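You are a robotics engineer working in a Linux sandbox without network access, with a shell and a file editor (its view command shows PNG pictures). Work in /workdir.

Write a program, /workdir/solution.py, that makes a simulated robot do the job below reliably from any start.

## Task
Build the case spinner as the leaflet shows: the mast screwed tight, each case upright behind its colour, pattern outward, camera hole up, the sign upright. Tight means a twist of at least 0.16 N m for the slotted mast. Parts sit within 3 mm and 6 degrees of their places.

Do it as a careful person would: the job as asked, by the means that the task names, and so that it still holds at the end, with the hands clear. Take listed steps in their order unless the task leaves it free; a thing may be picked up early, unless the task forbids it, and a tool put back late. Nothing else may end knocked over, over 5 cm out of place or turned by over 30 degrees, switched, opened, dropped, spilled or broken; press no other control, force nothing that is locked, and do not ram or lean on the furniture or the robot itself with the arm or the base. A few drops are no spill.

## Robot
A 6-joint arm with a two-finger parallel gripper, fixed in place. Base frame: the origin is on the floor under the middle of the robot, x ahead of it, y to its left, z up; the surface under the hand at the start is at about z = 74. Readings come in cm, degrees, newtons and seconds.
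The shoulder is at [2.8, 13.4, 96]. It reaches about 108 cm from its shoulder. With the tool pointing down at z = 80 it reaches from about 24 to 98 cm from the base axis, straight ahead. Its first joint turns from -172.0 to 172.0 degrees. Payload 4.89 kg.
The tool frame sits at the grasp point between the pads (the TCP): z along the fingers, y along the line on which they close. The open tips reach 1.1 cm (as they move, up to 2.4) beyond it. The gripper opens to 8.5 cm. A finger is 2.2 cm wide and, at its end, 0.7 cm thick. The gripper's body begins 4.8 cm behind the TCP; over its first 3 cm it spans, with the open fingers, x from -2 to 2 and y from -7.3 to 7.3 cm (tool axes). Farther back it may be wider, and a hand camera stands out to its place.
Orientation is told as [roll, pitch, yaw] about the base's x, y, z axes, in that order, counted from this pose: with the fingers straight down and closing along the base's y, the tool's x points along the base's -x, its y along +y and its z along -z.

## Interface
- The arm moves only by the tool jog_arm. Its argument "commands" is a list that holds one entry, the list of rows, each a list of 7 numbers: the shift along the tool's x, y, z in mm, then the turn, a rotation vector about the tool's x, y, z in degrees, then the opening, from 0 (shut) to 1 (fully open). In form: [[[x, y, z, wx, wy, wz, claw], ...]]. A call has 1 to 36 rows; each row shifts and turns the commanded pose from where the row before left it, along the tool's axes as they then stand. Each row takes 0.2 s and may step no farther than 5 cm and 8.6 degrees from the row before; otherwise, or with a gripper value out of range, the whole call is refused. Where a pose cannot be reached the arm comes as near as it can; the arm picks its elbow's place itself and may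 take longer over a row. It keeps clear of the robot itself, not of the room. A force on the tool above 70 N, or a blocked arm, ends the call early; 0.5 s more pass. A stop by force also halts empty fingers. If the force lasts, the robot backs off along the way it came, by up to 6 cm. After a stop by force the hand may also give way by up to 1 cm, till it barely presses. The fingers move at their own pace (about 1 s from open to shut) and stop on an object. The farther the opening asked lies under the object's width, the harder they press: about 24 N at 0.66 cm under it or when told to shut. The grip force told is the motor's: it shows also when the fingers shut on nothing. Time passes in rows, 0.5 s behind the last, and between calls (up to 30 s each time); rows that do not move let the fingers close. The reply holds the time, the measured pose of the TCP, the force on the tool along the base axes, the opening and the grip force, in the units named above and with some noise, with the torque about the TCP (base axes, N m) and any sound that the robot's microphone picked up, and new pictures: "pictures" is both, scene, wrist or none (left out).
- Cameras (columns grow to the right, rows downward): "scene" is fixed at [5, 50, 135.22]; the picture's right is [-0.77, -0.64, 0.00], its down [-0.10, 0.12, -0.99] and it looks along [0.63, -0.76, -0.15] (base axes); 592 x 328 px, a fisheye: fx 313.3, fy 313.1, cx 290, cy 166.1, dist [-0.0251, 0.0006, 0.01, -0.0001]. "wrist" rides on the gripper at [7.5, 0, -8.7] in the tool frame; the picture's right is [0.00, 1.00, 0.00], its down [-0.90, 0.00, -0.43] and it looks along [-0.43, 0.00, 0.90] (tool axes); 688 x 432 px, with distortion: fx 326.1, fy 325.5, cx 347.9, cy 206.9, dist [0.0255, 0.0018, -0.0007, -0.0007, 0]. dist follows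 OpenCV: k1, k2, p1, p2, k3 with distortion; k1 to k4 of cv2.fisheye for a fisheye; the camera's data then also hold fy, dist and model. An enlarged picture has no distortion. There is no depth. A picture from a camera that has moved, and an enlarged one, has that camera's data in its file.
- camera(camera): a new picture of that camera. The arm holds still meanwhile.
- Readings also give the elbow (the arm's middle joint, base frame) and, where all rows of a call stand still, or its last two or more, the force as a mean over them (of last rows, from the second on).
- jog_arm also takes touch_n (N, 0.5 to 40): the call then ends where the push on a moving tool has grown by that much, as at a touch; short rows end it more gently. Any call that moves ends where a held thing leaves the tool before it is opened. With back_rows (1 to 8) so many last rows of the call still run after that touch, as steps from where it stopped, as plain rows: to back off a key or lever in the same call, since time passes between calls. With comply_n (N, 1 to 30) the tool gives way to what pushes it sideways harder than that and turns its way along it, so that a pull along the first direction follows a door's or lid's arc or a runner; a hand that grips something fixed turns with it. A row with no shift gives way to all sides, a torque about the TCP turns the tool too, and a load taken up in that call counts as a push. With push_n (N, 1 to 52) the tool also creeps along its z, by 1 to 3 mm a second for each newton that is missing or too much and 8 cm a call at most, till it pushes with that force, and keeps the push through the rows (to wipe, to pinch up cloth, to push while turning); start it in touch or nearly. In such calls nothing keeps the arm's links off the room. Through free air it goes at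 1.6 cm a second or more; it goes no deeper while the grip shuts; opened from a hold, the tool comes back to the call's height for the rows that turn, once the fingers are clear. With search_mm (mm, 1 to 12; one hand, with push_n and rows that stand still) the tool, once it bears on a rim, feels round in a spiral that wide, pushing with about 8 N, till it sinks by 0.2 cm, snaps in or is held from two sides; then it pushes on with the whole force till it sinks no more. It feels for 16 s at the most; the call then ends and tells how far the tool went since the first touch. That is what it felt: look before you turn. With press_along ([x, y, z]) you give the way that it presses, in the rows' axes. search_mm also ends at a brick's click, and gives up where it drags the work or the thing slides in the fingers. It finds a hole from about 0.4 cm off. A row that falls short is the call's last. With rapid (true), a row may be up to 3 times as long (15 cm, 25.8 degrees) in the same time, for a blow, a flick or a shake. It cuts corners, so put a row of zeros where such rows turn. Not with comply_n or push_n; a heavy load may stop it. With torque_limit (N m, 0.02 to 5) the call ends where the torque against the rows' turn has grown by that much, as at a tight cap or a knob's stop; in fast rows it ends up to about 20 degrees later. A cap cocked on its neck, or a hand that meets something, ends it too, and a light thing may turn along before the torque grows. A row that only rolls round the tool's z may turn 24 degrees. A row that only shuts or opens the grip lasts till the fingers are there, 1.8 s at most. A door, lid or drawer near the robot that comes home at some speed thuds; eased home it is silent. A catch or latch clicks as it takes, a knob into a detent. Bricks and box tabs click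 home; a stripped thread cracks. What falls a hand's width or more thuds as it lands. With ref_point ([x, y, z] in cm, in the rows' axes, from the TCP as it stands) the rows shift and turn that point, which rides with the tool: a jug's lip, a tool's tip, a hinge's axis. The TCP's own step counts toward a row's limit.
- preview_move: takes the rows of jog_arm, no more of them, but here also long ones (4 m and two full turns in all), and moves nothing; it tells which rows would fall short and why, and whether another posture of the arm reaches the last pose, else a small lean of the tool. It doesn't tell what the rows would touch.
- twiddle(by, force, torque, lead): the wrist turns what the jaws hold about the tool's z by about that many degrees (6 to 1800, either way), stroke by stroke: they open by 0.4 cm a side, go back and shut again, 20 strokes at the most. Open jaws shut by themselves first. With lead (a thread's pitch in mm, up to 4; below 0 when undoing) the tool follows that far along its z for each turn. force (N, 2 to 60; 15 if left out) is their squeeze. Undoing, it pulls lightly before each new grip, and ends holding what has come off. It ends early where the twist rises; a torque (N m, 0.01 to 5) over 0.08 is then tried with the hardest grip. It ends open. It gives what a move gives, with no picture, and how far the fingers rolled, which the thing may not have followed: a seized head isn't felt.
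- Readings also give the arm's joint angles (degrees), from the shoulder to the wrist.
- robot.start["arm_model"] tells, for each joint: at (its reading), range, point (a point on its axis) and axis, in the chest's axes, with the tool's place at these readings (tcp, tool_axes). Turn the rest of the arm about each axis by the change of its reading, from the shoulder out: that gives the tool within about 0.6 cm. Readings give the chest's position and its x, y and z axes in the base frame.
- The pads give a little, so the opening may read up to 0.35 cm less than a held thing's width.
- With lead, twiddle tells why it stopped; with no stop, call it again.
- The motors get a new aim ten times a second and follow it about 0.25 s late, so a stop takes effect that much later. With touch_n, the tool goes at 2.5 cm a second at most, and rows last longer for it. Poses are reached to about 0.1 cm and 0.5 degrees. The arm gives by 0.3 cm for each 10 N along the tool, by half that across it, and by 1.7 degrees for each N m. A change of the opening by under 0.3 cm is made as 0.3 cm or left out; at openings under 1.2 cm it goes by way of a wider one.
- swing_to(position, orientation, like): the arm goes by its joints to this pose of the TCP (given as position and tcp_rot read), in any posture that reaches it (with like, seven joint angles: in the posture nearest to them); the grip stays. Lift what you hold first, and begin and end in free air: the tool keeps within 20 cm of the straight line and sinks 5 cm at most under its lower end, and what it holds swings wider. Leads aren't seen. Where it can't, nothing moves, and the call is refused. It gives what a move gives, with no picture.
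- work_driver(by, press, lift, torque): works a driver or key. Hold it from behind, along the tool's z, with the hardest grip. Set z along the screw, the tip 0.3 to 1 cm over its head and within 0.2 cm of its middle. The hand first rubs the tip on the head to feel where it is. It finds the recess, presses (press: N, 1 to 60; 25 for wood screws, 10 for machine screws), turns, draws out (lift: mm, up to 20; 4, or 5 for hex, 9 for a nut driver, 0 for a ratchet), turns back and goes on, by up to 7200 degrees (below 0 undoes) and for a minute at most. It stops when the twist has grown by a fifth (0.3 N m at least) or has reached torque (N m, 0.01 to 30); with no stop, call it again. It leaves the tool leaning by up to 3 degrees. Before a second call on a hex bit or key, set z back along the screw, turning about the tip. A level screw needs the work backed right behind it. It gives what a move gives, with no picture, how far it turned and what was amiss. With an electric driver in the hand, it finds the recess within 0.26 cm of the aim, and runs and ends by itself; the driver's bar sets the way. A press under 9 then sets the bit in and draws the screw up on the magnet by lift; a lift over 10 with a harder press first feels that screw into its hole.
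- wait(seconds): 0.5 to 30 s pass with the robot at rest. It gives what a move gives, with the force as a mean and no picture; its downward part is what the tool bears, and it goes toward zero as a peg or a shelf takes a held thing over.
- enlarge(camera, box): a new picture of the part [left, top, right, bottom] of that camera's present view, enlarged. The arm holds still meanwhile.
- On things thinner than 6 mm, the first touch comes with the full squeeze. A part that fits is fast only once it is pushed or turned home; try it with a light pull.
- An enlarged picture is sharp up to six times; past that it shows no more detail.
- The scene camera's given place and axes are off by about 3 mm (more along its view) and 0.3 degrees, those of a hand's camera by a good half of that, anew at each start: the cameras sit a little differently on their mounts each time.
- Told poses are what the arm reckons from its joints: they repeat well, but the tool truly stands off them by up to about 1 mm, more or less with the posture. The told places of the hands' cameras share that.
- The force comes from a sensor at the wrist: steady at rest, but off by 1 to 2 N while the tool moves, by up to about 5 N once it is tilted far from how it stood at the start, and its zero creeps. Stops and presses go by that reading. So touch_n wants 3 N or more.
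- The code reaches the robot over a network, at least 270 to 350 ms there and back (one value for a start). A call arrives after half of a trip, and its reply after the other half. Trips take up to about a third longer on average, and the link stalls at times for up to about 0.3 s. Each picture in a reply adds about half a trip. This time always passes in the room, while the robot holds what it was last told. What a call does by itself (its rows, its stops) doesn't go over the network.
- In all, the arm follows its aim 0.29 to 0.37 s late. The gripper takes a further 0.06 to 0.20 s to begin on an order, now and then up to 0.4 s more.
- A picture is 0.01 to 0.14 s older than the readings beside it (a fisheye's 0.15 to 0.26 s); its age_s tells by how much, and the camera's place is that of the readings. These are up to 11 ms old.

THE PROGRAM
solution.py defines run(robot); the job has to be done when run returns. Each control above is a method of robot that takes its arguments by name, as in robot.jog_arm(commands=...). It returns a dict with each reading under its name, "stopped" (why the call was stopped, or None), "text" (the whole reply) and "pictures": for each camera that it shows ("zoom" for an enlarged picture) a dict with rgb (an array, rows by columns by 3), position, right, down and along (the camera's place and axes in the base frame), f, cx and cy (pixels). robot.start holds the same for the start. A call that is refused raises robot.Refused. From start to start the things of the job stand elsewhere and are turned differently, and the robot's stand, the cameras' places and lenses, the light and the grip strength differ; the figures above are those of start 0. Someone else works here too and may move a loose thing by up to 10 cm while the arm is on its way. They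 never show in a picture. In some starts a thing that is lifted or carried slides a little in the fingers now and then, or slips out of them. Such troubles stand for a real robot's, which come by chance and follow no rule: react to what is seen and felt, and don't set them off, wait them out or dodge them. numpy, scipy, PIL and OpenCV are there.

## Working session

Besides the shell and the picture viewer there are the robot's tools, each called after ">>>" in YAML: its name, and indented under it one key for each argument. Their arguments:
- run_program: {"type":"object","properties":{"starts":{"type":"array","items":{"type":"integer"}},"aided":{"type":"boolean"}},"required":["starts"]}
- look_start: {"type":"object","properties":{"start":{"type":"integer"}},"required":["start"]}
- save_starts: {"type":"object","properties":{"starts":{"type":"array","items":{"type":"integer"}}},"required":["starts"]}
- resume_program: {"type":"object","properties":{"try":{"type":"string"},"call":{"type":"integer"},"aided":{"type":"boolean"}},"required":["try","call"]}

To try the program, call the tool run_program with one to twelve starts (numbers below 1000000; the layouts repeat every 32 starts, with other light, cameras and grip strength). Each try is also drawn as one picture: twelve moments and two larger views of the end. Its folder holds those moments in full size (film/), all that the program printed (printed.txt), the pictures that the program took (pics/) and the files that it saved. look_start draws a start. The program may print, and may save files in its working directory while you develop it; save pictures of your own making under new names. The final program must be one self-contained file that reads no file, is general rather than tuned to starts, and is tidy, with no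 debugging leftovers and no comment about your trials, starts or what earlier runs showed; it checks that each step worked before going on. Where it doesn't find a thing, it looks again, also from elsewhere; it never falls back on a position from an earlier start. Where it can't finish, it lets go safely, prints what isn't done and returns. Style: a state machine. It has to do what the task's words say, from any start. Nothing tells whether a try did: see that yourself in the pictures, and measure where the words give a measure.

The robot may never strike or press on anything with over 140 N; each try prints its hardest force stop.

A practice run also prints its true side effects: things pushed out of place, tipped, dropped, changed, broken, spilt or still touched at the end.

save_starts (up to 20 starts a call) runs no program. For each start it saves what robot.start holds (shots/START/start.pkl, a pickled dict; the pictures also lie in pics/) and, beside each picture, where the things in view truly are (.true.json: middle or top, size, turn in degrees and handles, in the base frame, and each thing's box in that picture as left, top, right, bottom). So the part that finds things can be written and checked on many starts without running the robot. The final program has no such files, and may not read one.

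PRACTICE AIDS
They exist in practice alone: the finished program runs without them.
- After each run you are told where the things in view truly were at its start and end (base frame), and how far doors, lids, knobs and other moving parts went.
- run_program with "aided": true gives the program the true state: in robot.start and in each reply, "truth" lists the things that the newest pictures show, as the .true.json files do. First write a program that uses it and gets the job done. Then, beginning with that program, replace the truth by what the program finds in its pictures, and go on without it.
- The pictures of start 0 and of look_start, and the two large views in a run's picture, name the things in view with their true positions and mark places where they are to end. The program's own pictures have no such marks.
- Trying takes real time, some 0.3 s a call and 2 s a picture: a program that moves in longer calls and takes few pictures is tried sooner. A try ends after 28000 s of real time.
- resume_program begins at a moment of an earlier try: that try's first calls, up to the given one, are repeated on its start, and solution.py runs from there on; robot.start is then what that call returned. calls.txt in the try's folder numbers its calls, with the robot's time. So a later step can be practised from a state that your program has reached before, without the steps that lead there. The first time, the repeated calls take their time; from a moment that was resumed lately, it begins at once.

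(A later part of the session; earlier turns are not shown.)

```bash
cd /workdir && cat src/70_job.py
```

```text
# --------------------------------------------------------------------------
# The job
# --------------------------------------------------------------------------

TWIST = 0.25            # N m, with a margin over the 0.16 that count as tight
MOST_SETBACKS = 10
# Views of the table as (point seen, from the mat's middle; yaw; tilt; distance):
SURVEY_VIEWS = (((-6, 28), 0, 30, 42), ((-4, 26), -90, 10, 42), ((-2, -4), -90, 10, 42), ((-6, -8), 0, 30, 42),
                ((-6, -34), 0, 30, 42), ((-4, -20), 90, 10, 42), ((0, -40), 90, 20, 42))
FOOT_VIEWS = (((0, 0), 130, 12, 30), ((0, 0), 45, 25, 30), ((0, 0), -45, 25, 40), ((0, 0), -130, 12, 30))
# Where a part is tried next if it does not go in:
CASE_NUDGES = [shift(x, y) for x, y in ((0, 0), (0, 0.15), (0, -0.15), (0.4, 0), (-0.4, 0), (0, 0.3), (0, -0.3))]
SIGN_NUDGES = [turn(z=angle) for angle in (0, 0, 1.5, -1.5, 3, -3)]


class Step:
    """A part's place on the part of an earlier step, and how far above that place it is lined up."""

    def __init__(self, name, kind, base, place, rise, turns=(0,)):
        self.name, self.kind, self.base, self.place, self.rise, self.turns = name, kind, base, place, rise, turns
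        self.part = None

    def seats(self):
        return [self.base.part.pose @ self.place @ turn(z=angle) for angle in self.turns]

    def nearest_seat(self, where):
        seats = self.seats()
        if len(seats) > 2:
            return seats[0] @ turn(z=heading((inverse(seats[0]) @ where)[:3, 0]))
        return min(seats, key=lambda seat: gap(seat, where)[1])

    def at_rest(self, where):
        """The pose that the part takes when it is let go in its nearest seat: a case leans on its holder's front."""
        return self.nearest_seat(where) @ (shift(y=0.09) @ turn(x=3) if self.base.kind is HOLDER else np.eye(4))

    def holds(self, thing):
        """Tells whether a part is near enough to its seat."""
        seat = self.nearest_seat(thing.pose)
        x, y, z = (inverse(seat) @ thing.pose)[:3, 3]
        return not thing.is_lost and math.hypot(x, y) < 0.25 and -0.6 < z < 0.3 and gap(seat, thing.pose)[1] < 5.5


def leaflet_stages():
    """The leaflet's pictures in their order; the steps within one may come in any order."""
    def on_post(kind, height):
        return Step(f'the {kind.name} on the post', kind, foot, shift(z=height), STUD_TOP + 1.0 - height, range(0, 360, 30))

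    foot = Step('the foot on the mat', FOOT, None, None, 0)
    ring, disc = on_post(RING, FOOT_TOP), on_post(DISC, FOOT_TOP + RING_HEIGHT)
    collar, mast = on_post(COLLAR, FOOT_TOP + RING_HEIGHT + DISC_HEIGHT), on_post(MAST, SHOULDER)
    holders = [Step(f'the holder behind {colour}', HOLDER, disc,
                    turn(z=90 * side) @ shift(PEG_CIRCLE, 0, DISC_PLATE) @ turn(z=90), PEG_HEIGHT + 1.2)
               for side, colour in enumerate(COLOURS)]
    cases = [Step(f'the {colour} case in its holder', CASES[colour], holder, shift(z=HOLDER_FLOOR),
                  HOLDER_FRONT - HOLDER_FLOOR + 1.5) for colour, holder in zip(COLOURS, holders)]
    sign = Step('the sign in the slot', SIGN, mast, shift(z=MAST_HEIGHT - SLOT_DEPTH), SLOT_DEPTH + 1.0, (0, 180))
    return [[foot], [ring], [disc], [collar], [mast], holders, cases, [sign]]


class State(enum.Enum):
    """Each state's value names the method of Job that does its work and gives the next state."""
    SURVEY = 'survey'
    CHOOSE = 'choose'
    SEARCH = 'search'
    REACH = 'reach'
    TAKE = 'take'
    CARRY = 'carry'
    LOWER = 'lower'
    TIGHTEN = 'tighten'
    RELEASE = 'release'
    CHECK = 'check'
    REVIEW = 'review'
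    RECOVER = 'recover'
    GIVE_UP = 'give_up'
    END = 'end'


class Job:
    """The state machine."""

    def __init__(self, robot):
        self.robot, self.arm, self.world = robot, Arm(robot), World()
        self.planner = Planner(self.world, self.arm.kinematics)
        self.camera = Camera(robot.start['pictures']['wrist'], self.arm.told)
        self.stages = leaflet_stages()
        self.steps = [step for stage in self.stages for step in stage]
        self.step = None        # the step at hand; none while a part is only moved aside
        self.plan = None
        self.marks = None       # on the case or the sign in the hand
        self.way_out = None     # the free pose from which the hand went in close
        self.is_carrying = False
        self.is_in_doubt = False    # something went wrong since what is built was last looked over
        self.setbacks = 0

    def run(self):
        state = State.SURVEY
        while state is not State.END:
            try:
                state = getattr(self, state.value)()
            except Exception as trouble:
                print(f'Trouble in state {state.name}: {trouble}')
                self.setbacks += 1
                if state is State.GIVE_UP:
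                    state = State.END
                else:
                    state = State.RECOVER if self.setbacks < MOST_SETBACKS + 3 else State.GIVE_UP

    # Means that the states share

    def due(self):
        """The open steps of the first stage that is not finished."""
        return next(filter(None, ([step for step in stage if step.part is None] for stage in self.stages)), [])

    def go(self, *waypoints, **options):
        why = self.arm.move(*waypoints, **options)
        self.check_grip()
        if why:
            raise Trouble(f'the arm was stopped: {why}')

    def check_grip(self):
        if self.is_carrying:
            thing, grasp = self.plan.thing, self.plan.grasp
            thing.pose = self.arm.tool @ inverse(grasp.tool)
            if self.arm.width < 0.5 * grasp.width or 'left the tool' in self.arm.reading['text']:
                self.is_carrying, thing.is_lost = False, True
                raise Trouble(f'the {thing.kind.name} slipped out of the fingers')

    def travel(self, goal):
        if self.is_carrying:
            thing, grasp = self.plan.thing, self.plan.grasp
            self.go(*self.planner.route(self.arm.aim, goal, grasp.width, thing, grasp), stride=2.5, swing=6.0)
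        else:
            self.go(*self.planner.route(self.arm.aim, goal, max(self.arm.width, self.arm.opening)))

    def look(self):
        view = View(self.robot.camera(camera='wrist')['pictures']['wrist'], self.camera, self.arm.told, self.arm.width)
        self.arm.agree_with(view.tool)
        return view

    def look_closer(self, view, point):
        """An enlarged view of what is round a point in the view that was taken last."""
        middle = np.clip(view.project(point), 45, np.array(view.clear.shape[::-1]) - 45)
        picture = self.robot.enlarge(camera='wrist', box=np.r_[middle - 44, middle + 44].round().astype(int).tolist())
        return View(picture['pictures']['zoom'], self.camera, self.arm.told, self.arm.width)

    def look_from(self, sights):
        """Views for each (point, yaw, tilt, distance) that the arm can look along."""
        views = []
        for sight in sights:
            tool = self.planner.viewpoint(*sight, self.camera)
            if tool is not None:
                self.travel(tool)
                self.arm.set_opening(FULL_OPENING)
                views.append(self.look())
        if not views:
            raise Trouble('there is no place to look from')
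        return views

    def look_round(self, point, yaws, distance=28):
        side = 1 if self.arm.kinematics.attitude(self.arm.aim)[2] > 0 else -1
        return self.look_from([(point, side * yaw, 28, distance) for yaw in yaws])

    def look_over_mat(self, sights):
        middle = self.world.the(MAT).middle
        return self.look_from([(middle + (*spot, 1.6), *angles) for spot, *angles in sights])

    def let_go(self):
        """Opens the fingers and takes them off the part."""
        away = way_off(self.arm.aim)
        self.is_carrying, self.way_out = False, shift(*RETREAT * away) @ self.arm.aim
        self.arm.set_opening(max(self.arm.opening, self.plan.grasp.opening))
        self.go(shift(*3 * away) @ self.arm.aim, stride=1.0)
        self.go(self.way_out, stride=2.0)
        self.way_out = None

    def measure_grip(self, view):
        """Finds the part in the hand; one that has slid in the fingers is from now on held as it is."""
        plan, thing = self.plan, self.plan.thing
        guesses = [Thing(thing.kind, view.tool @ turn(y=swing) @ inverse(plan.grasp.tool)) for swing in (0, -10, 10)]
        firm = self.world.fit(guesses[0], [view], GRIPPED, thing, frame=view.tool, reaches=(0.4, 0.2, 0.1))
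        if self.marks:
            slid = self.marks.slid_pose(plan.grasp.tool, view)
        elif thing.kind in (RING, COLLAR):      # too low to slide far and stay in the fingers
            slid = None
        else:
            fit = max((self.world.fit(guess, [view], SLID, thing, frame=view.tool, reaches=(1.5, 0.8, 0.4, 0.2, 0.1))
                       for guess in guesses), key=lambda fit: fit.all_round)
            slid = fit.pose if fit.all_round > max(firm.all_round + 0.1, WELL_SEEN) else None
        thing.pose = firm.pose
        if slid is not None:
            thing.pose, plan.grasp.tool = slid, inverse(slid) @ view.tool
            if self.step and self.planner.cost_at(thing, plan.grasp, plan.goal, plan.rise) == math.inf:
                raise Trouble(f'the {thing.kind.name} cannot be put in as it is held')

    def follow_goal(self, view):
        """Brings the place of the step at hand up to date."""
        base = self.step.base.part
        place = inverse(base.pose) @ self.plan.goal
        if self.step.kind is not DISC and not self.world.follow_spinner([view]):
            raise Trouble('the spinner is not where it was')
        if base.kind is MAST:
            self.world.follow(base, [view], BUILT_IN, reaches=(0.5, 0.25, 0.12))
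        self.plan.goal = base.pose @ place

    def above_goal(self, margin=0.0):
        """The part's pose when it is lined up, or with a margin for a slide; a case keeps off its holder's tall wall."""
        aside = 0.3 + 0.4 * margin if self.step and self.step.base.kind is HOLDER else 0.0
        return shift(z=self.plan.rise + margin) @ self.plan.goal @ shift(y=-aside)

    def line_up(self, nudge):
        """Measures the part in the hand and its place in one picture, and moves it right above that."""
        for _ in range(4):
            view = self.look()
            self.measure_grip(view)
            if self.step:
                self.follow_goal(view)
            now, wanted = self.plan.thing.pose, self.above_goal() @ nudge
            distance, angle = gap(now, wanted)
            if angle < 0.7:
                wanted[:3, :3] = now[:3, :3]
            self.go(wanted @ inverse(now) @ self.arm.aim, stride=1.0, swing=3.0)
            if distance < 0.2 and angle < 1.5:
                return

    def feel_way_down(self):
        """Lowers the lined-up part to a little under its goal at most; tells whether it came to bear on something."""
        way = (self.plan.goal - self.above_goal())[:3, 3]
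        return self.arm.feel(shift(*way[:2], -0.8) @ self.arm.aim, shift(*way - 0.7 * UP) @ self.arm.aim,
                             force=4 if self.plan.thing.kind.rack else 6, stride=0.2)

    def centre_in_slot(self):
        """Eases the sign in the hand, and brings it along the slot to the middle."""
        goal = self.plan.goal
        along = goal[:3, 0] * (inverse(self.plan.thing.pose) @ goal)[0, 3]
        self.go(shift(z=0.7) @ self.arm.aim, shift(*along + 0.7 * UP) @ self.arm.aim, stride=0.3)
        self.arm.feel(shift(z=-1.2) @ self.arm.aim, force=4, stride=0.2)

    def height(self):
        """How far the part in the hand is above its goal."""
        self.check_grip()
        return self.plan.thing.pose[2, 3] - self.plan.goal[2, 3]

    def locate(self, step, thing):
        """Finds a part in or near its seat from two sides, and if need be from more, or takes it for lost; gives the views."""
        world, views = self.world, []
        thing.pose, thing.is_lost = step.at_rest(thing.pose), False
        for yaws in ((55, -55), (100, 0, -100)):
            views += self.look_round(carry(thing.pose, (0, 0, 1.5 * thing.kind.half[2])), yaws)
            world.follow_spinner(views)
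            seat = step.at_rest(thing.pose)
            fit = world.fit(Thing(thing.kind, seat), views, SEATED, thing, frame=seat, reaches=(0.8, 0.4, 0.2, 0.12))
            if fit.support >= WELL_SEEN and step.holds(fit.thing):
                break
        else:
            guesses = [Thing(thing.kind, shift(z=rise) @ seat) for rise in (0, 1, 2.5, 4.5)]
            fit = max([fit] + [world.fit(guess, views, GUESSED, thing) for guess in guesses], key=lambda fit: fit.support)
        thing.pose, thing.is_lost = fit.pose, fit.support < WELL_SEEN
        return views

    def accept(self, step, thing):
        thing.pose, thing.base, step.part = step.at_rest(thing.pose), step.base.part, thing
        print(f'Done: {step.name}')

    def reopen(self, step):
        """Makes a step due again, and those that build on it."""
        print(f'No longer in its place: {step.name}')
        for later in self.steps:
            if later.base is step and later.part:
                later.part.is_lost = True
                self.reopen(later)
        step.part.base, step.part = None, None

    # The states

    def survey(self):
        """Finds the mat, learns the camera's errors from the foot and the disc, and finds the parts."""
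        world = self.world
        for x, y in ((62, 11), (66, -15), (66, 37), (52, 11), (78, 11)):
            if not world.every(MAT):
                views = self.look_from([(np.array([x, y, TABLE_TOP]), 0, 24, 55)])
                self.camera.learn_tint(views[0])
                world.search(MAT, views, (45, -50), (100, 70), least=0.3)
        wide, near = self.look_over_mat(SURVEY_VIEWS), self.look_over_mat(FOOT_VIEWS)
        self.camera.learn_mount(wide + near)
        world.search_table([FOOT, DISC], wide)
        for thing in map(world.the, (MAT, FOOT, DISC)):
            thing.pose = world.grounded(thing, thing).pose
        adjust([world.the(FOOT), world.the(DISC)], wide + near, world.things, LEVEL, camera=self.camera)
        world.follow(world.the(MAT), wide, LEVEL)
        world.search_table(world.missing(), wide)
        world.find_peg(wide + near)
        self.steps[0].part = world.the(FOOT)
        return State.SEARCH if world.missing() else State.CHOOSE

    def choose(self):
        """Plans the easiest of the steps that are due, or else a move that makes one of them possible."""
        pairs = [(step, thing) for step in self.due() for thing in self.world.loose(step.kind)]
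        for step, thing in pairs:
            if step.holds(thing) and thing.kind is not MAST:
                self.accept(step, thing)
                return State.CHOOSE
        if self.due() and self.setbacks >= MOST_SETBACKS:
            return State.GIVE_UP
        if (self.due() and not pairs) or any(thing.is_lost for thing in self.world.things):
            return State.SEARCH
        if self.is_in_doubt or not self.due():
            return State.REVIEW
        options = [(plan, step) for step, thing in pairs
                   for plan in itertools.islice(self.planner.plans(thing, step.seats(), step.rise), 1)]
        if options:
            self.plan, self.step = min(options, key=lambda option: option[0].cost)
            for thing in self.planner.in_the_way(self.plan.thing, self.plan.goal):
                for plan in self.planner.ways_aside(thing, {'upright', thing.rest}):
                    self.plan, self.step = plan, None
                    return State.REACH
            return State.REACH
        for step, thing in pairs:
            self.plan, self.step = self.planner.detour(thing, step.seats(), step.rise), None
            if self.plan:
                return State.REACH
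        for _, thing in pairs:
            thing.is_lost = True
        raise Trouble(f'there is no way to put {self.due()[0].name}')

    def search(self):
        """Looks for lost parts in their seats and round where they were, and then all over the table from new sides."""
        world = self.world
        for thing in [thing for thing in world.things if thing.is_lost]:
            spot = np.array([*thing.middle[:2], TABLE_TOP + 2])
            for step in self.due():
                if thing.is_lost and step.kind is thing.kind and math.dist(spot[:2], step.seats()[0][:2, 3]) < 5:
                    self.locate(step, thing)
            if thing.is_lost:
                views = self.look_from([(spot, yaw, tilt, 40) for yaw, tilt in ((-80, 20), (0, 30), (80, 20))])
                world.search(thing.kind, views, spot[:2] - 18, spot[:2] + 18)
        if world.missing():
            vary = self.planner.random.uniform
            sights = [(spot + vary(-5, 5, 2), yaw + vary(-40, 40), vary(10, 35), vary(34, 46)) for spot, yaw, _, _ in SURVEY_VIEWS]
            world.search_table(world.missing(), self.look_over_mat(sights))
        world.things = [thing for thing in world.things if not thing.is_lost]
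        if self.due() and not any(world.loose(step.kind) for step in self.due()):
            raise Trouble(f'the {self.due()[0].kind.name} cannot be found')
        return State.CHOOSE

    def reach(self):
        """Brings the hand over the part, and makes sure that it lies as it was planned."""
        thing, grasp = self.plan.thing, self.plan.grasp
        planned = thing.pose
        hover = planned @ grasp.tool @ shift(z=-APPROACH)
        yaw = self.arm.kinematics.attitude(hover)[2]
        views = self.look_from([(thing.middle, yaw - math.copysign(70, yaw), 28, 28)])
        if self.planner.clearances([hover], FULL_OPENING, self.planner.obstacles()).min() < 1.5:
            self.arm.set_opening(grasp.opening)
        self.travel(hover)
        views.append(self.look())
        fit = self.world.recognise(thing, views)
        if fit.support < WELL_SEEN or self.world.fit(fit.thing, views[-1:], SEATED, thing, reaches=(0.2,)).support < 0.3:
            thing.is_lost = True
            raise Trouble(f'the {thing.kind.name} is not where it was')
        thing.pose = fit.pose
        if np.linalg.norm(carry(planned, thing.kind.corners) - carry(thing.pose, thing.kind.corners), axis=1).max() > 0.7:
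            return State.CHOOSE
        return State.TAKE

    def take(self):
        """Puts the fingers round the part, looks whether it is still there, shuts them and lifts it."""
        thing, grasp = self.plan.thing, self.plan.grasp
        tool = thing.pose @ grasp.tool
        self.way_out = tool @ shift(z=-APPROACH)
        self.arm.set_opening(grasp.opening)
        self.go(self.way_out, tool @ shift(z=-7), stride=2.0)
        if self.arm.feel(tool, force=6):
            raise Trouble(f'the fingers met something on their way to the {thing.kind.name}')
        view = self.look()
        if not self.world.follow(thing, [view], AT_HAND, reaches=(0.5, 0.25, 0.12)):
            thing.is_lost = True
            raise Trouble(f'the {thing.kind.name} is not between the fingers')
        if self.step and thing.kind is MAST and gap(thing.pose, self.plan.goal)[0] < 1.0:
            return State.TIGHTEN
        if thing.kind.rack and thing.rest == 'upright':     # one that leans in its rack would jam there
            plumb = thing.levelled(carry(thing.pose, thing.kind.rack.centre))
            self.go(plumb.pose @ inverse(thing.pose) @ self.arm.aim, stride=0.4)
        self.arm.set_opening(0.0)
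        if self.arm.width < 0.5 * grasp.width or abs(self.arm.width - grasp.width) > 0.45:
            raise Trouble(f'the fingers did not shut on the {thing.kind.name}')
        off = inverse(view.tool) @ thing.pose @ grasp.tool
        grasp.tool = grasp.tool @ shift(-off[0, 3], 0, -off[2, 3])
        self.marks = Marks(thing.kind, grasp.tool, self.look()) if thing.kind.rack else None
        self.is_carrying, self.way_out = True, None
        self.go(shift(z=LIFT) @ self.arm.aim, stride=0.8)
        return State.CARRY

    def carry(self):
        self.travel(self.above_goal(SAG) @ self.plan.grasp.tool)
        return State.LOWER

    def lower(self):
        """Lowers the part till it bears on something; where that is not yet its place, it feels round or tries again."""
        kind = self.plan.thing.kind
        is_case, is_on_post = kind.rack is CASE_RACK, self.step is not None and self.step.base.kind is FOOT
        home = 0.9 if is_case or kind is MAST else 0.45
        for attempt, nudge in enumerate(CASE_NUDGES if is_case else SIGN_NUDGES if kind is SIGN else [np.eye(4)] * 4):
            self.line_up(nudge)
            self.way_out = self.arm.aim
            is_borne = self.feel_way_down()
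            if self.height() > home:
                self.measure_grip(self.look())
            if self.height() > home and not is_case and (is_on_post or (self.step and attempt > 0)):
                self.arm.press_down(12, 3)
                if kind is SIGN and self.height() < home:
                    self.centre_in_slot()
            if is_borne and self.height() < home:
                return State.TIGHTEN if is_on_post and kind is MAST else State.RELEASE
            self.go(self.way_out, stride=1.0)
        raise Trouble(f'the {kind.name} does not go into its place')

    def tighten(self):
        """Turns the mast down its thread until the twist has risen to what is asked."""
        plan = self.plan
        self.is_carrying, self.way_out, plan.thing.pose = False, shift(z=RETREAT) @ self.arm.aim, plan.goal
        distance, angle = gap(plan.grasp.tool, plan.chosen.tool)
        if distance > 0.4 or angle > 1.5:
            self.arm.set_opening(plan.grasp.opening)
            self.go(shift(z=THREAD_LENGTH) @ plan.goal @ plan.chosen.tool, stride=1.0, swing=3.0)
        for _ in range(4):
            self.arm.call('twiddle', by=1800, force=20, torque=TWIST, lead=THREAD_PITCH)
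            self.arm.opening, why = self.arm.width, self.arm.reading['stopped']
            if why:
                break
        if 'rose to the torque' not in str(why):
            self.let_go()
            raise Trouble(f'the mast did not get tight: {why}')
        return State.RELEASE

    def release(self):
        self.plan.thing.pose = self.plan.goal
        self.let_go()
        return State.CHECK if self.step else State.CHOOSE

    def check(self):
        """Looks whether the part sits in its place, and whether the loose things are still in theirs."""
        thing, step, foot = self.plan.thing, self.step, self.world.the(FOOT)
        stand = foot.pose
        views = self.locate(step, thing)
        if not step.holds(thing):
            raise Trouble(f'{step.name} is not as it should be')
        if thing.kind is MAST:
            top = step.at_rest(thing.pose) @ shift(z=MAST_HEIGHT)
            thing.pose = top @ shift(z=-MAST_HEIGHT) @ turn(z=slot_heading(self.look_closer(views[-1], top[:3, 3]), top))
        self.accept(step, thing)
        if gap(stand, foot.pose)[0] < 0.25:
            self.world.move(foot, stand)    # as it was measured from right above, which is truer
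        self.world.check_loose_things(views)
        return State.CHOOSE

    def review(self):
        """Looks whether what was built on the disc and the mast still holds; if not, its step becomes due again."""
        views = self.look_round(self.world.the(FOOT).middle + 6 * UP, (80, 0, -80), 36)
        if not self.world.follow_spinner(views):
            raise Trouble('the spinner cannot be made out')
        for step in self.steps[1:]:
            if step.part and step.base.kind is not FOOT and self.world.is_gone(step.part, views):
                self.locate(step, step.part)
                if not step.holds(step.part):
                    self.reopen(step)
        self.is_in_doubt = False
        if self.due():
            self.world.check_loose_things(views)
            return State.CHOOSE
        print('The case spinner is built.')
        return State.END

    def recover(self):
        """Backs the hand away; a part that it still holds is set down."""
        if self.steps[0].part is None:
            return State.SURVEY
        way_out, self.way_out, self.is_in_doubt = self.way_out, None, True
        if self.plan:
            self.planner.failures[self.plan.chosen] += 1
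            if not self.is_carrying and self.arm.opening == 0:
                self.arm.set_opening(self.plan.grasp.opening)
        if way_out is not None:
            self.go(way_out, stride=1.0)
        if self.is_carrying:
            self.plan, self.step = self.planner.way_back(self.plan), None
            return State.CARRY
        return State.CHOOSE

    def give_up(self):
        """Says what is not done, stands what the hand holds on whatever is under it, and lifts the hand clear."""
        print('Not done:', ', '.join(step.name for step in self.steps if step.part is None))
        if self.is_carrying:
            self.arm.feel(shift(z=TABLE_TOP + 2 - self.arm.aim[2, 3]) @ self.arm.aim, force=4)
        if self.plan:
            self.let_go()
        return State.END


def run(robot):
    Job(robot).run()
```

```bash
cd /workdir && cat src/30_hand.py src/60_plan.py
```

```text
# --------------------------------------------------------------------------
# The hand and the arm
# --------------------------------------------------------------------------

FULL_OPENING = 8.5
POINTING_DOWN = np.diag([-1.0, 1.0, -1.0])
WRIST_RANGE = 165.0


def tip_reach(width):
    """How far the finger tips stand beyond the TCP at an opening."""
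    return math.sqrt(5.715 ** 2 - (width / 2 - 0.49) ** 2) - 3.2


def hand_links(width):
    """The links of both fingers as (one end, other end, radius, half width); the ends are (y, z) in the tool frame."""
    face, tip = width / 2, tip_reach(width)
    swing = math.asin(3.76 / 5.715) - math.asin((face - 0.49) / 5.715) - 0.12
    knuckle = (3.06 + 3.45 * math.cos(swing), -8.34 + 3.45 * math.sin(swing))
    inner, outer = (face + 0.78, tip - 4.49), (face + 2.57, tip - 5.0)
    links = [((face + 0.35, tip - 0.35), (face + 0.35, tip - 3.5), 0.35, 1.1),
             ((face + 0.9, tip - 1.0), (face + 0.9, tip - 4.0), 0.42, 0.85),
             (inner, outer, 0.6, 1.4), (outer, knuckle, 0.65, 1.35),
             (knuckle, (3.06, -8.34), 0.65, 0.7), (inner, (1.27, -7.7), 0.65, 1.85)]
    return [((side * a[0], a[1]), (side * b[0], b[1]), radius, half) for side in (-1, 1) for a, b, radius, half in links]


@functools.lru_cache(maxsize=256)
def hand_balls(width):
    """Balls (x, y, z, radius) in the tool frame that fill the fingers, the hand's body, the camera and the wrist."""
    balls = []
    for a, b, radius, half in hand_links(width):
        spine = np.linspace(a, b, math.ceil(math.dist(a, b) / radius / 1.3) + 1)
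        across = np.linspace(radius - half, half - radius, math.ceil(2 * (half - radius) / radius / 1.3) + 1)
        balls += [(x, y, z, radius) for y, z in spine for x in across]
    balls += [(0, y, -6.4, 1.6) for y in (-1.2, 0, 1.2)] + [(0, y, -8.4, 1.7) for y in (-2.6, -0.9, 0.9, 2.6)]
    balls += [(2.6 * math.cos(a), 2.6 * math.sin(a), -11.4, 1.25) for a in np.arange(12) * math.pi / 6]
    balls += [(0, 0, z, 3.9) for z in (-14, -16, -18, -21)] + [(0, 0, -25, 5.5)]
    balls += [(8.3, 0, -10, 2.0), (6, 0, -11.4, 0.8), (4.6, 0, -12, 0.8)]
    balls += [(-4.4, y, z, 1.3) for y in (-0.6, 0.6) for z in (-9.4, -11.2)]
    return np.array(balls)


def tool_pose(position, yaw, lean=(0.0, 0.0)):
    """The tool at a yaw, then leant from straight down by a level rotation vector."""
    return shift(*position) @ turn(*lean) @ turn(z=yaw) @ pose(POINTING_DOWN)


class Kinematics:
    """The arm's joints for poses of the tool, in the posture with the elbow up and the wrist down."""

    def __init__(self, start):
        model = start['arm_model']
        points = np.array(model['point']) + start['chest position']
        tcp = np.array(model['tcp']) + start['chest position']
        across = np.array(model['axis'][1])
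        shoulder, elbow, wrist = (p - across * ((p - points[0]) @ across) for p in points[[1, 3, 4]])
        bend, roll = np.array(model['axis'][5]), np.array(model['axis'][6])
        self.origin = shoulder
        self.upper, self.fore = math.dist(shoulder, elbow), math.dist(elbow, wrist)
        self.link = abs((points[6] - points[4]) @ bend)
        self.hand = abs((tcp - points[5]) @ roll)
        self.offset = (tcp - roll * self.hand - shoulder) @ across

    def solve(self, tools):
        """For each pose: its reserve of reach, the last joint's angle, and three points on the arm."""
        x_axis, z_axis = tools[:, :3, 0], tools[:, :3, 2]
        centre = tools[:, :3, 3] - self.hand * z_axis - self.origin
        flat = np.maximum(np.hypot(centre[:, 0], centre[:, 1]), self.offset + 1e-6)
        first = np.arctan2(centre[:, 1], centre[:, 0]) - np.arcsin(self.offset / flat)
        out = np.stack([np.cos(first), np.sin(first), 0 * first], -1)
        across = np.cross(UP, out)
        sideways = (z_axis * across).sum(1)
        link = np.cross(unit(z_axis - across * sideways[:, None]), across)
        wrist = centre - self.offset * across - self.link * link
        span = np.linalg.norm(wrist, axis=1)
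        last = np.degrees(np.arctan2(-(x_axis * np.cross(z_axis, link)).sum(1), -(x_axis * link).sum(1)))
        reserve = np.minimum.reduce([self.upper + self.fore - 0.7 - span, span - 22.0, flat - 24.0,
                                     40 * (0.94 - np.abs(sideways)), 20 * ((link * out).sum(1) - 0.1),
                                     WRIST_RANGE - np.abs(last)])
        joints = np.stack([wrist + 4.0 * across, wrist + self.offset * across, wrist - 6.0 * unit(wrist)], 1)
        return reserve, last, joints + self.origin

    def reserve(self, tool):
        return self.solve(tool[None])[0][0]

    def attitude(self, tool):
        """The tool's lean, and its yaw unwrapped so that the last joint stays in its range."""
        z_axis = tool[:3, 2]
        lean = unit(np.cross(-UP, z_axis)) * angle_between(-UP, z_axis)
        yaw = heading(-(turn(*-lean) @ tool)[:3, 0])
        expected = heading(tool[:3, 3] - self.hand * z_axis - self.origin) - 12 - self.solve(tool[None])[1][0]
        return np.array([lean[0], lean[1], expected + wrap(yaw - expected)])

    def between(self, a, b, stride, swing):
        """Poses on the straight way from a to b, without a, at most a stride and a swing apart; it starts and ends gently."""
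        first, last = self.attitude(a), self.attitude(b)
        count = math.ceil(max(math.dist(a[:3, 3], b[:3, 3]) / stride, np.linalg.norm(last - first) / swing))
        steps = [0.35, *[1.0] * max(0, count - 1), 0.5, 0.15] if count > 1 else [1.0]
        poses = []
        for share in np.cumsum(steps) / sum(steps):
            attitude = first + share * (last - first)
            poses.append(tool_pose(a[:3, 3] + share * (b[:3, 3] - a[:3, 3]), attitude[2], attitude[:2]))
        return poses


class Arm:
    """Moves the tool to poses in the base frame, and keeps the last readings."""

    def __init__(self, robot):
        self.robot = robot
        self.reading = robot.start
        self.kinematics = Kinematics(robot.start)
        self.offset = np.zeros(3)
        self.aim = self.tool
        self.opening = FULL_OPENING

    @property
    def told(self):
        axes = Rotation.from_euler('xyz', self.reading['tcp_rot'], degrees=True).as_matrix()
        return pose(axes @ POINTING_DOWN, self.reading['position'])

    @property
    def tool(self):
        return shift(*self.offset) @ self.told

    @property
    def width(self):
        return self.reading['width']

    @property
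    def force(self):
        return np.array(self.reading['wrist_force'])

    def agree_with(self, tool):
        """Counts further moves from where the camera's data put the tool."""
        self.offset = (tool - self.told)[:3, 3]
        self.aim = pose(self.aim[:3, :3], tool[:3, 3])

    def call(self, control, **arguments):
        """Runs a control that moves the tool by itself, and gives its reply's text."""
        self.reading = getattr(self.robot, control)(**arguments)
        self.aim = self.tool
        return self.reading['text']

    def run(self, poses, **options):
        """Goes through poses that lie a row apart; tells why it was stopped, if it was."""
        for first in range(0, len(poses), 36):
            batch, rows, begin = poses[first:first + 36], [], self.aim
            for before, after in zip([begin] + batch, batch):
                step = inverse(before) @ after
                rows.append([*map(float, 10 * step[:3, 3]), *map(float, rotation_vector(step[:3, :3])),
                             min(1.0, self.opening / FULL_OPENING)])
            self.reading = self.robot.jog_arm(commands=[rows], pictures='none', **options)
            self.aim, text = batch[-1], self.reading['text']
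            if "row's line" in text:
                way = unit(self.aim[:3, 3] - begin[:3, 3])
                self.aim = shift(*way * ((self.tool - self.aim)[:3, 3] @ way)) @ self.aim
            distance, angle = gap(self.aim, self.tool)
            is_free = np.linalg.norm(self.force) < 5
            if 'the measured one' in text or distance > 1.5 or (is_free and (distance > 0.45 or angle > 1.2)):
                self.aim = self.tool
            if self.reading['stopped'] or 'stopped in row' in text or 'out of reach' in text:
                return self.reading['stopped'] or text
        return None

    def move(self, *waypoints, stride=4.0, swing=8.0, **options):
        poses, last = [], self.aim
        for waypoint in waypoints:
            if max(gap(last, waypoint)) > 1e-3:
                poses += self.kinematics.between(last, waypoint, stride, swing) + [waypoint]
            last = waypoint
        return self.run(poses[:-1], **options)

    def feel(self, *waypoints, force, stride=0.4):
        """Goes through poses, but no farther than a touch; tells whether it was stopped."""
        return self.move(*waypoints, stride=stride, swing=2.0, touch_n=force) is not None

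    def press_down(self, force, search):
        """Feels round for a hole, at most so many mm off, and pushes what is held down into it."""
        row = [0.0] * 6 + [self.opening / FULL_OPENING]
        self.call('jog_arm', commands=[[row] * 3], pictures='none', push_n=force, search_mm=search,
                  press_along=(-self.aim[2, :3]).tolist())

    def set_opening(self, width):
        if width != self.opening:
            self.opening = width
            self.run([self.aim])


# --------------------------------------------------------------------------
# Planning
# --------------------------------------------------------------------------

X_AXIS, Y_AXIS = np.eye(3)[:2]
PAD_HALF = 1.1
APPROACH, LIFT, RETREAT = 10.0, 5.0, 6.0
SAG = 2.3       # how far a part may slide down in the fingers unseen
AMPLE = 2.6


class Grasp:
    """A way to hold a part: the tool's pose in the part's frame, and the opening on it and on the way to it."""

    def __init__(self, tip, way, closing, width, room, cost, can_build=True):
        self.tool = pose(np.array([np.cross(closing, way), closing, way]).T, tip - way * tip_reach(width))
        self.width, self.opening, self.cost, self.can_build = width, width + room, cost, can_build


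def slanted(lean, down=-UP):
    """The fingers' direction, leant from one that points down at the part toward the part's x axis."""
    return down * math.cos(math.radians(lean)) + X_AXIS * math.sin(math.radians(lean))


def corner_drop(lean):
    """How far a leaning finger's corner lies under the middle of its tip."""
    return PAD_HALF * abs(math.sin(math.radians(lean)))


def round_grasps(width, height):
    return [Grasp(height * UP, -UP, turn(z=yaw)[:3, 1], width, room, 0.0)
            for yaw in range(0, 360, 15) for room in (2.4, 1.3)]


def mast_grasps():
    grasps = round_grasps(3.2, MAST_HEIGHT - 3.3)
    for lean, height, side in itertools.product((35, 45, 55, 75, 90, 105, 120), (3.7, 5, 6.5, 8, 9.5, 11), (-1, 1)):
        tip = np.array([1.05 - corner_drop(90 - lean), 0, height])
        grasps.append(Grasp(tip, slanted(lean), side * Y_AXIS, 1.6, 2.0, 0.1 * abs(height - 8), can_build=False))
    return grasps


def holder_grasps():
    grasps = []
    for x, lean, side in itertools.product((0, -2, 2, -2.7, 2.7, -3.3, 3.3), range(-60, 61, 15), (-1, 1)):
        cost = 0.05 * abs(x) + (0.4 if x * side > 0 else 0.0)
        for room in (2.0, 1.2):
            if abs(lean) <= 30:
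                tip = np.array([x, 0.795, HOLDER_FRONT + 0.35 + corner_drop(lean)])
                grasps.append(Grasp(tip, slanted(lean), side * Y_AXIS, 0.3, room, cost))
            if abs(x) < 3 or abs(lean) <= 15:
                tip = np.array([x, 0, 0.7 + corner_drop(lean)])
                grasps.append(Grasp(tip, slanted(lean), side * Y_AXIS, 1.89, room, cost + 0.3))
    lying = ((Y_AXIS, HOLDER_FRONT, (0.45, 0.0)), (-Y_AXIS, HOLDER_HEIGHT, (0.65, 0.0)))
    for (down, width, depths), lean, x, side in itertools.product(lying, (0, 20, 35, 45, 55), (0.5, 2.0), (-1, 1)):
        for depth, room, end in itertools.product(depths, (2.0, 1.2), (-1, 1)):
            tip = np.array([-end * x, 0, width / 2]) + down * (depth - corner_drop(lean))
            grasps.append(Grasp(tip, slanted(end * lean, down), side * UP, width, room, 1.0 - depth, can_build=False))
    return grasps


def case_grasps():
    """A hollow case sits firmly only by a top corner; the camera is put outside that, to see down the edge."""
    return [Grasp(np.array([3.25 * side, 0, CASE_HEIGHT - 1.1]) + depth * slanted(lean), slanted(lean), -side * Y_AXIS, 1.14, room, 1.7 - depth)
            for side in (-1, 1) for lean in range(-40, 41, 10) for depth in (1.7, 1.2) for room in (2.0, 1.3)]


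def sign_grasps():
    return [Grasp(np.array([x, 0, SIGN_HEIGHT - 3.4 + corner_drop(lean)]), slanted(lean), side * Y_AXIS, 0.4, room, 0.15 * abs(x))
            for x in (0, -2, 2, -3.5, 3.5) for lean in range(-30, 31, 15) for side in (-1, 1) for room in (2.0, 1.2)]


GRASPS = {RING: round_grasps(4.8, 0.2), COLLAR: round_grasps(3.0, 0.2), DISC: round_grasps(3.4, 0.7),
          MAST: mast_grasps(), HOLDER: holder_grasps(), SIGN: sign_grasps(), **{case: case_grasps() for case in CASES.values()}}
LEAFLET = Kind('leaflet', [box((0, 15), (-27, 27), (0, 34))])
SHELF = Kind('shelf', [box((0, 30), (-80, 80), (0, 30))])


def way_off(tools):
    """The way in which the open hand leaves a part: up, or backward if it leans far."""
    return np.where(tools[..., 2:3, 2] > -0.84, -tools[..., :3, 2], UP)


def set_down_rise(thing):
    return 3.5 if thing.kind.rack else 2.0


class Plan:
    """How a thing is held, where it goes, and from how far above it is lowered there."""

    def __init__(self, thing, grasp, goal, rise, cost):
        self.thing, self.goal, self.rise, self.cost = thing, goal, rise, cost
        self.chosen, self.grasp = grasp, copy.copy(grasp)   # the second follows how the thing truly sits in the hand


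class Planner:
    """Finds grasps, places to set things down, places to look from, and ways that touch nothing."""

    def __init__(self, world, kinematics):
        self.world, self.kinematics = world, kinematics
        self.random = np.random.default_rng(1)
        self.failures = collections.Counter()   # of grasps

    def obstacles(self, spared=None):
        """The things, and the room behind and above the mat that the leaflet and the shelf may take up."""
        things = [thing for thing in self.world.things if thing is not spared]
        for mat in self.world.every(MAT):
            things += [Thing(LEAFLET, shift(*mat.pose[:3, 3]) @ shift(19.3) @ turn(y=35)), Thing(SHELF, shift(*mat.pose[:3, 3]) @ shift(18, 0, 64))]
        return things

    def balls(self, tools, width, load=None):
        """The hand, the wrist's joints and the points of a load, slid or not, as balls for each pose of the tool."""
        balls = hand_balls(round(width, 1))
        if load is not None:
            balls = np.vstack([balls, np.c_[load, np.zeros(len(load))], np.c_[load, np.zeros(len(load))]])
        centres = balls[:, :3] @ tools[:, :3, :3].transpose(0, 2, 1) + tools[:, None, :3, 3]
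        if load is not None:
            centres[:, -len(load):, 2] -= SAG
        return np.concatenate([centres, self.kinematics.solve(tools)[2]], 1), np.r_[balls[:, 3], 6.0, 6.0, 6.0]

    def clearances(self, tools, width, obstacles, load=None):
        """For the table and each obstacle, and for each pose of the tool: the gap, up to an ample one."""
        centres, radii = self.balls(np.array(tools), width, load)
        gaps = np.full((1 + len(obstacles), len(tools)), AMPLE)
        gaps[0] = np.minimum(AMPLE, (centres[..., 2] - radii).min(1) - TABLE_TOP)
        by_axis = np.ascontiguousarray(centres.transpose(2, 0, 1))
        lows, highs = by_axis - radii - AMPLE, by_axis + radii + AMPLE
        low, high = lows.min((1, 2)), highs.max((1, 2))
        for row, thing in zip(gaps[1:], obstacles):
            middle, extent = thing.middle, np.abs(thing.pose[:3, :3]) @ thing.kind.half
            if (low < middle + extent).all() and (high > middle - extent).all():
                tool, ball = np.nonzero(((lows < (middle + extent)[:, None, None]) & (highs > (middle - extent)[:, None, None])).all(0))
                if len(tool):
                    np.minimum.at(row, tool, thing.distance(centres[tool, ball]) - radii[ball])
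        return gaps

    def tightness(self, grasp, where, thing, way_out):
        """A cost for how near the hand comes to things, holding a part at a pose and leaving it open; infinite for a touch."""
        tool, others = where @ grasp.tool, self.obstacles(thing)
        shut = self.clearances([shift(z=rise) @ tool for rise in (0, 2, LIFT)], grasp.width, others).min(1)
        if shut.min() < 0.08:
            return math.inf
        leaving = [shift(*way_out * distance) @ tool for distance in (0, 1.2, 2.5, 4, 6, 8, APPROACH)]
        opened = self.clearances(leaving, grasp.opening, others + [Thing(thing.kind, where)]).min(1)
        gaps = np.minimum(np.r_[shut, AMPLE], opened)
        return math.inf if gaps.min() < 0.08 else 3 * np.square(np.maximum(0.9 - gaps, 0)).sum()

    def strain(self, tools, offsets):
        """A cost for each pose that grows with lean and near the end of the reach; infinite if it or a pose off it is beyond."""
        reserve, last, _ = self.kinematics.solve(tools)
        for offset in offsets:
            beside = tools.copy()
            beside[:, :3, 3] += offset
            reserve = np.minimum(reserve, self.kinematics.solve(beside)[0])
        lean = np.degrees(np.arccos(np.clip(-tools[:, 2, 2], -1, 1)))
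        cost = 0.015 * lean + 0.25 * np.maximum(4 - reserve, 0) + 0.003 * np.abs(last)
        return np.where((reserve < 0) | (lean > 63) | (np.abs(tools[:, 2, 1]) > 0.35), math.inf, cost)

    def strain_at_goal(self, tools, rise):
        return self.strain(tools, [(rise + SAG) * UP, RETREAT * way_off(tools)])

    def plans(self, thing, goals, rise, is_building=True):
        """Ways to take a thing to one of some poses, coming down from a rise above it; the cheapest first.

        The costs of tightness at both ends are slow to find, so they are added only as a way comes up in the queue.
        """
        grasps = [grasp for grasp in GRASPS[thing.kind] if grasp.can_build or not is_building]
        holds = np.array([grasp.tool for grasp in grasps])
        picks = thing.pose @ holds
        costs = self.strain(picks, [LIFT * UP, -APPROACH * picks[:, :3, 2]])
        costs += [grasp.cost + 0.5 * self.failures[grasp] for grasp in grasps]
        costs = costs + np.reshape([self.strain_at_goal(goal @ holds, rise) for goal in goals], (-1, len(costs)))
        at_pick = functools.cache(lambda h: self.tightness(grasps[h], thing.pose, thing, -picks[h, :3, 2]))
        queue = sorted((cost, 0, g, h) for (g, h), cost in np.ndenumerate(costs) if cost < math.inf)
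        tried = 0
        while queue:
            cost, known, g, h = heapq.heappop(queue)
            if known == 2:
                yield Plan(thing, grasps[h], goals[g], rise, cost)
            elif known == 0 or tried < 400:
                cost += self.tightness(grasps[h], goals[g], thing, way_off(goals[g] @ holds[h])) if known else at_pick(h)
                tried += known
                if cost < math.inf:
                    heapq.heappush(queue, (cost, known + 1, g, h))

    def free_places(self, thing, rests):
        """Poses on the most open parts of the mat or, for a case or the sign, in the empty racks."""
        if thing.kind.rack:
            others = [other for other in self.obstacles(thing) if other.kind in NEEDED]
            racks = [rack.pose for rack in self.world.every(thing.kind.rack)
                     if all(other.distance(carry(rack.pose, 2 * UP)) > 1.5 for other in others)]
            return [rack @ turn(z=yaw) @ thing.kind.rests['upright'] for rack in racks for yaw in (0, 180)]
        mat = self.world.the(MAT)
        spots = carry(mat.pose, np.mgrid[-10:8.1:2, -34:34.1:2, 1:2].reshape(3, -1).T * (1, 1, MAT_THICKNESS))
        room = np.min([other.distance(spots + height * UP) for other in self.obstacles(thing) if other is not mat for height in (0.5, 3)], axis=0)
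        costs = 0.3 * np.maximum(13 - room, 0) + 0.01 * np.linalg.norm(spots - thing.middle, axis=1)
        chosen = []
        for i in np.argsort(costs):
            if len(chosen) < 5 and room[i] > thing.kind.half[0] + 1 and all(math.dist(spots[i], spots[j]) > 5 for j in chosen):
                chosen.append(i)
        return [shift(*spots[i]) @ turn(z=yaw) @ thing.kind.rests[rest] for i in chosen for rest in rests for yaw in range(0, 360, 30)]

    def in_the_way(self, part, seat):
        """The other loose things that lie in a part's seat, or just over or under it."""
        column = np.vstack([carry(shift(z=rise) @ seat, part.kind.body) for rise in (-1.5, 0, 3)])
        return [thing for kind in NEEDED if kind is not FOOT for thing in self.world.loose(kind)
                if thing is not part and thing.distance(column).min() < 0.6]

    def ways_aside(self, thing, rests):
        return self.plans(thing, self.free_places(thing, rests), set_down_rise(thing), False)

    def detour(self, thing, goals, rise):
        """A plan that sets a thing down, upright if it can, where it can be taken on to the next better rest."""
        ladder = [['upright'], [rest for rest in thing.kind.rests if rest.endswith('end')], [thing.rest]]
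        is_building = True
        for rests in filter(None, ladder):
            places = self.free_places(thing, rests)
            for plan in itertools.islice(self.plans(thing, places, set_down_rise(thing), False), 12):
                before, thing.pose = thing.pose, plan.goal
                can_go_on = any(self.plans(thing, goals, rise, is_building))
                thing.pose = before
                if can_go_on:
                    return plan
            goals, rise, is_building = places, set_down_rise(thing), False
        return None

    def cost_at(self, thing, grasp, goal, rise):
        """The cost of putting a thing that is held to a goal."""
        tool = goal @ grasp.tool
        return self.strain_at_goal(tool[None], rise)[0] + self.tightness(grasp, goal, thing, way_off(tool))

    def way_back(self, plan):
        """A plan that sets the thing that is held down on a free place."""
        thing, rise = plan.thing, set_down_rise(plan.thing)
        for grasp in (plan.grasp, plan.chosen):
            plans = [Plan(thing, grasp, goal, rise, self.cost_at(thing, grasp, goal, rise) + (0 if goal[2, 2] > 0.9 else 5))
                     for goal in self.free_places(thing, thing.kind.rests)]
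            if any(other.cost < math.inf for other in plans):
                return min(plans, key=lambda other: other.cost)
        raise Trouble(f'there is no place to set the {thing.kind.name} down')

    def viewpoint(self, target, yaw, tilt, distance, camera):
        """A pose in reach and in free air from which the camera sees a point about as asked, or None."""
        options = itertools.product((0, -25, 25, -50, 50, -80, 80, 180), (1, 0.6, 1.3, 0.2), (0, 5, -4, 11))
        for swing, share, farther in sorted(options, key=lambda o: abs(o[0]) / 25 + 3 * abs(o[1] - 1) + abs(o[2]) / 6):
            tool = turn(z=yaw + swing) @ turn(y=12 - tilt * share) @ pose(POINTING_DOWN)
            sight = (turn(z=yaw + swing) @ turn(y=-tilt * share))[:3, :3] @ -UP
            tool = shift(*(target - (distance + farther) * sight - carry(tool, camera.mount[:3, 3]))) @ tool
            if self.kinematics.reserve(tool) > 1.5 and self.clearances([tool], FULL_OPENING, self.obstacles()).min() > 2.5:
                return tool
        return None

    def is_open(self, a, b, width, obstacles, load):
        """Tells whether the straight way from a to b is in reach and no tighter than it has to be; least, if it is plumb."""
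        tools = np.array([a] + self.kinematics.between(a, b, 2.0, 8.0))
        reserve = self.kinematics.solve(tools)[0]
        if reserve.min() < min(0.0, reserve[0] - 0.1):
            return False
        gaps = self.clearances(tools, width, obstacles, load)
        if np.abs(a - b)[:2].max() < 1e-3:
            return bool((gaps.min(1) > np.minimum(0.3, gaps[:, 0] - 0.1)).all())
        return bool((gaps[:, 1:].min(1) > np.clip(gaps[:, [0, -1]].min(1) - 0.15, 0.5, 1.5)).all())

    def route(self, start, goal, width, held=None, grasp=None):
        """Waypoints that lead up from a pose, across above the loose things, and down to another pose."""
        obstacles, load = self.obstacles(held), None if held is None else carry(inverse(grasp.tool), held.kind.body)
        is_open = functools.partial(self.is_open, width=width, obstacles=obstacles, load=load)
        depth = max(tool[2, 3] - (centres[0, :, 2] - radii).min()
                    for tool in (start, goal) for centres, radii in [self.balls(tool[None], width, load)])
        is_short = math.dist(start[:2, 3], goal[:2, 3]) < 4 and gap(start, goal)[1] < 15
        lowest = max(start[2, 3], goal[2, 3]) if is_short else TABLE_TOP + (7 if held else 9) + depth
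        for rise in range(0, 24, 3):
            first, last = (shift(z=max(0.0, lowest + rise - tool[2, 3])) @ tool for tool in (start, goal))
            if is_open(first, last) and is_open(start, first) and is_open(goal, last):
                return [first, last, goal]
        way = self.way_round(start, goal, is_open, lambda tool: self.clearances([tool], width, obstacles, load).min() > 1.2)
        waypoints, here = [], 0
        while here < len(way) - 1:
            here = next(there for there in range(len(way) - 1, here, -1) if there == here + 1 or is_open(way[here], way[there]))
            waypoints.append(way[here])
        return waypoints

    def way_round(self, start, goal, is_open, is_roomy):
        """Grows ways from both ends, first straight up and then by steps at random, until two of them can be joined."""
        trees = [[[end]] + [[end, above] for above in (shift(z=rise) @ end for rise in (1.5, 3, 6, 9)) if is_open(end, above)]
                 for end in (start, goal)]
        for attempt in range(2000):
            ways, others = trees[attempt % 2], trees[1 - attempt % 2]
            way = ways[self.random.integers(len(ways))]
            step = self.random.normal((-1, 0, 1, 0, 0, 0), (4, 4, 3, 8, 8, 25)) * self.random.uniform(0.4, 1.6)
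            attitude = self.kinematics.attitude(way[-1]) + step[3:]
            tool = tool_pose(way[-1][:3, 3] + step[:3], attitude[2], attitude[:2])
            if self.kinematics.reserve(tool) > 0.5 and is_roomy(tool) and is_open(way[-1], tool):
                ways.append(way + [tool])
                for other in (min(others, key=lambda other: np.dot(gap(other[-1], tool), (1, 0.15))), others[-1]):
                    if is_open(tool, other[-1]):
                        joined = ways[-1] + other[::-1]
                        return joined[::-1] if attempt % 2 else joined
        raise Trouble('no free way was found')
```

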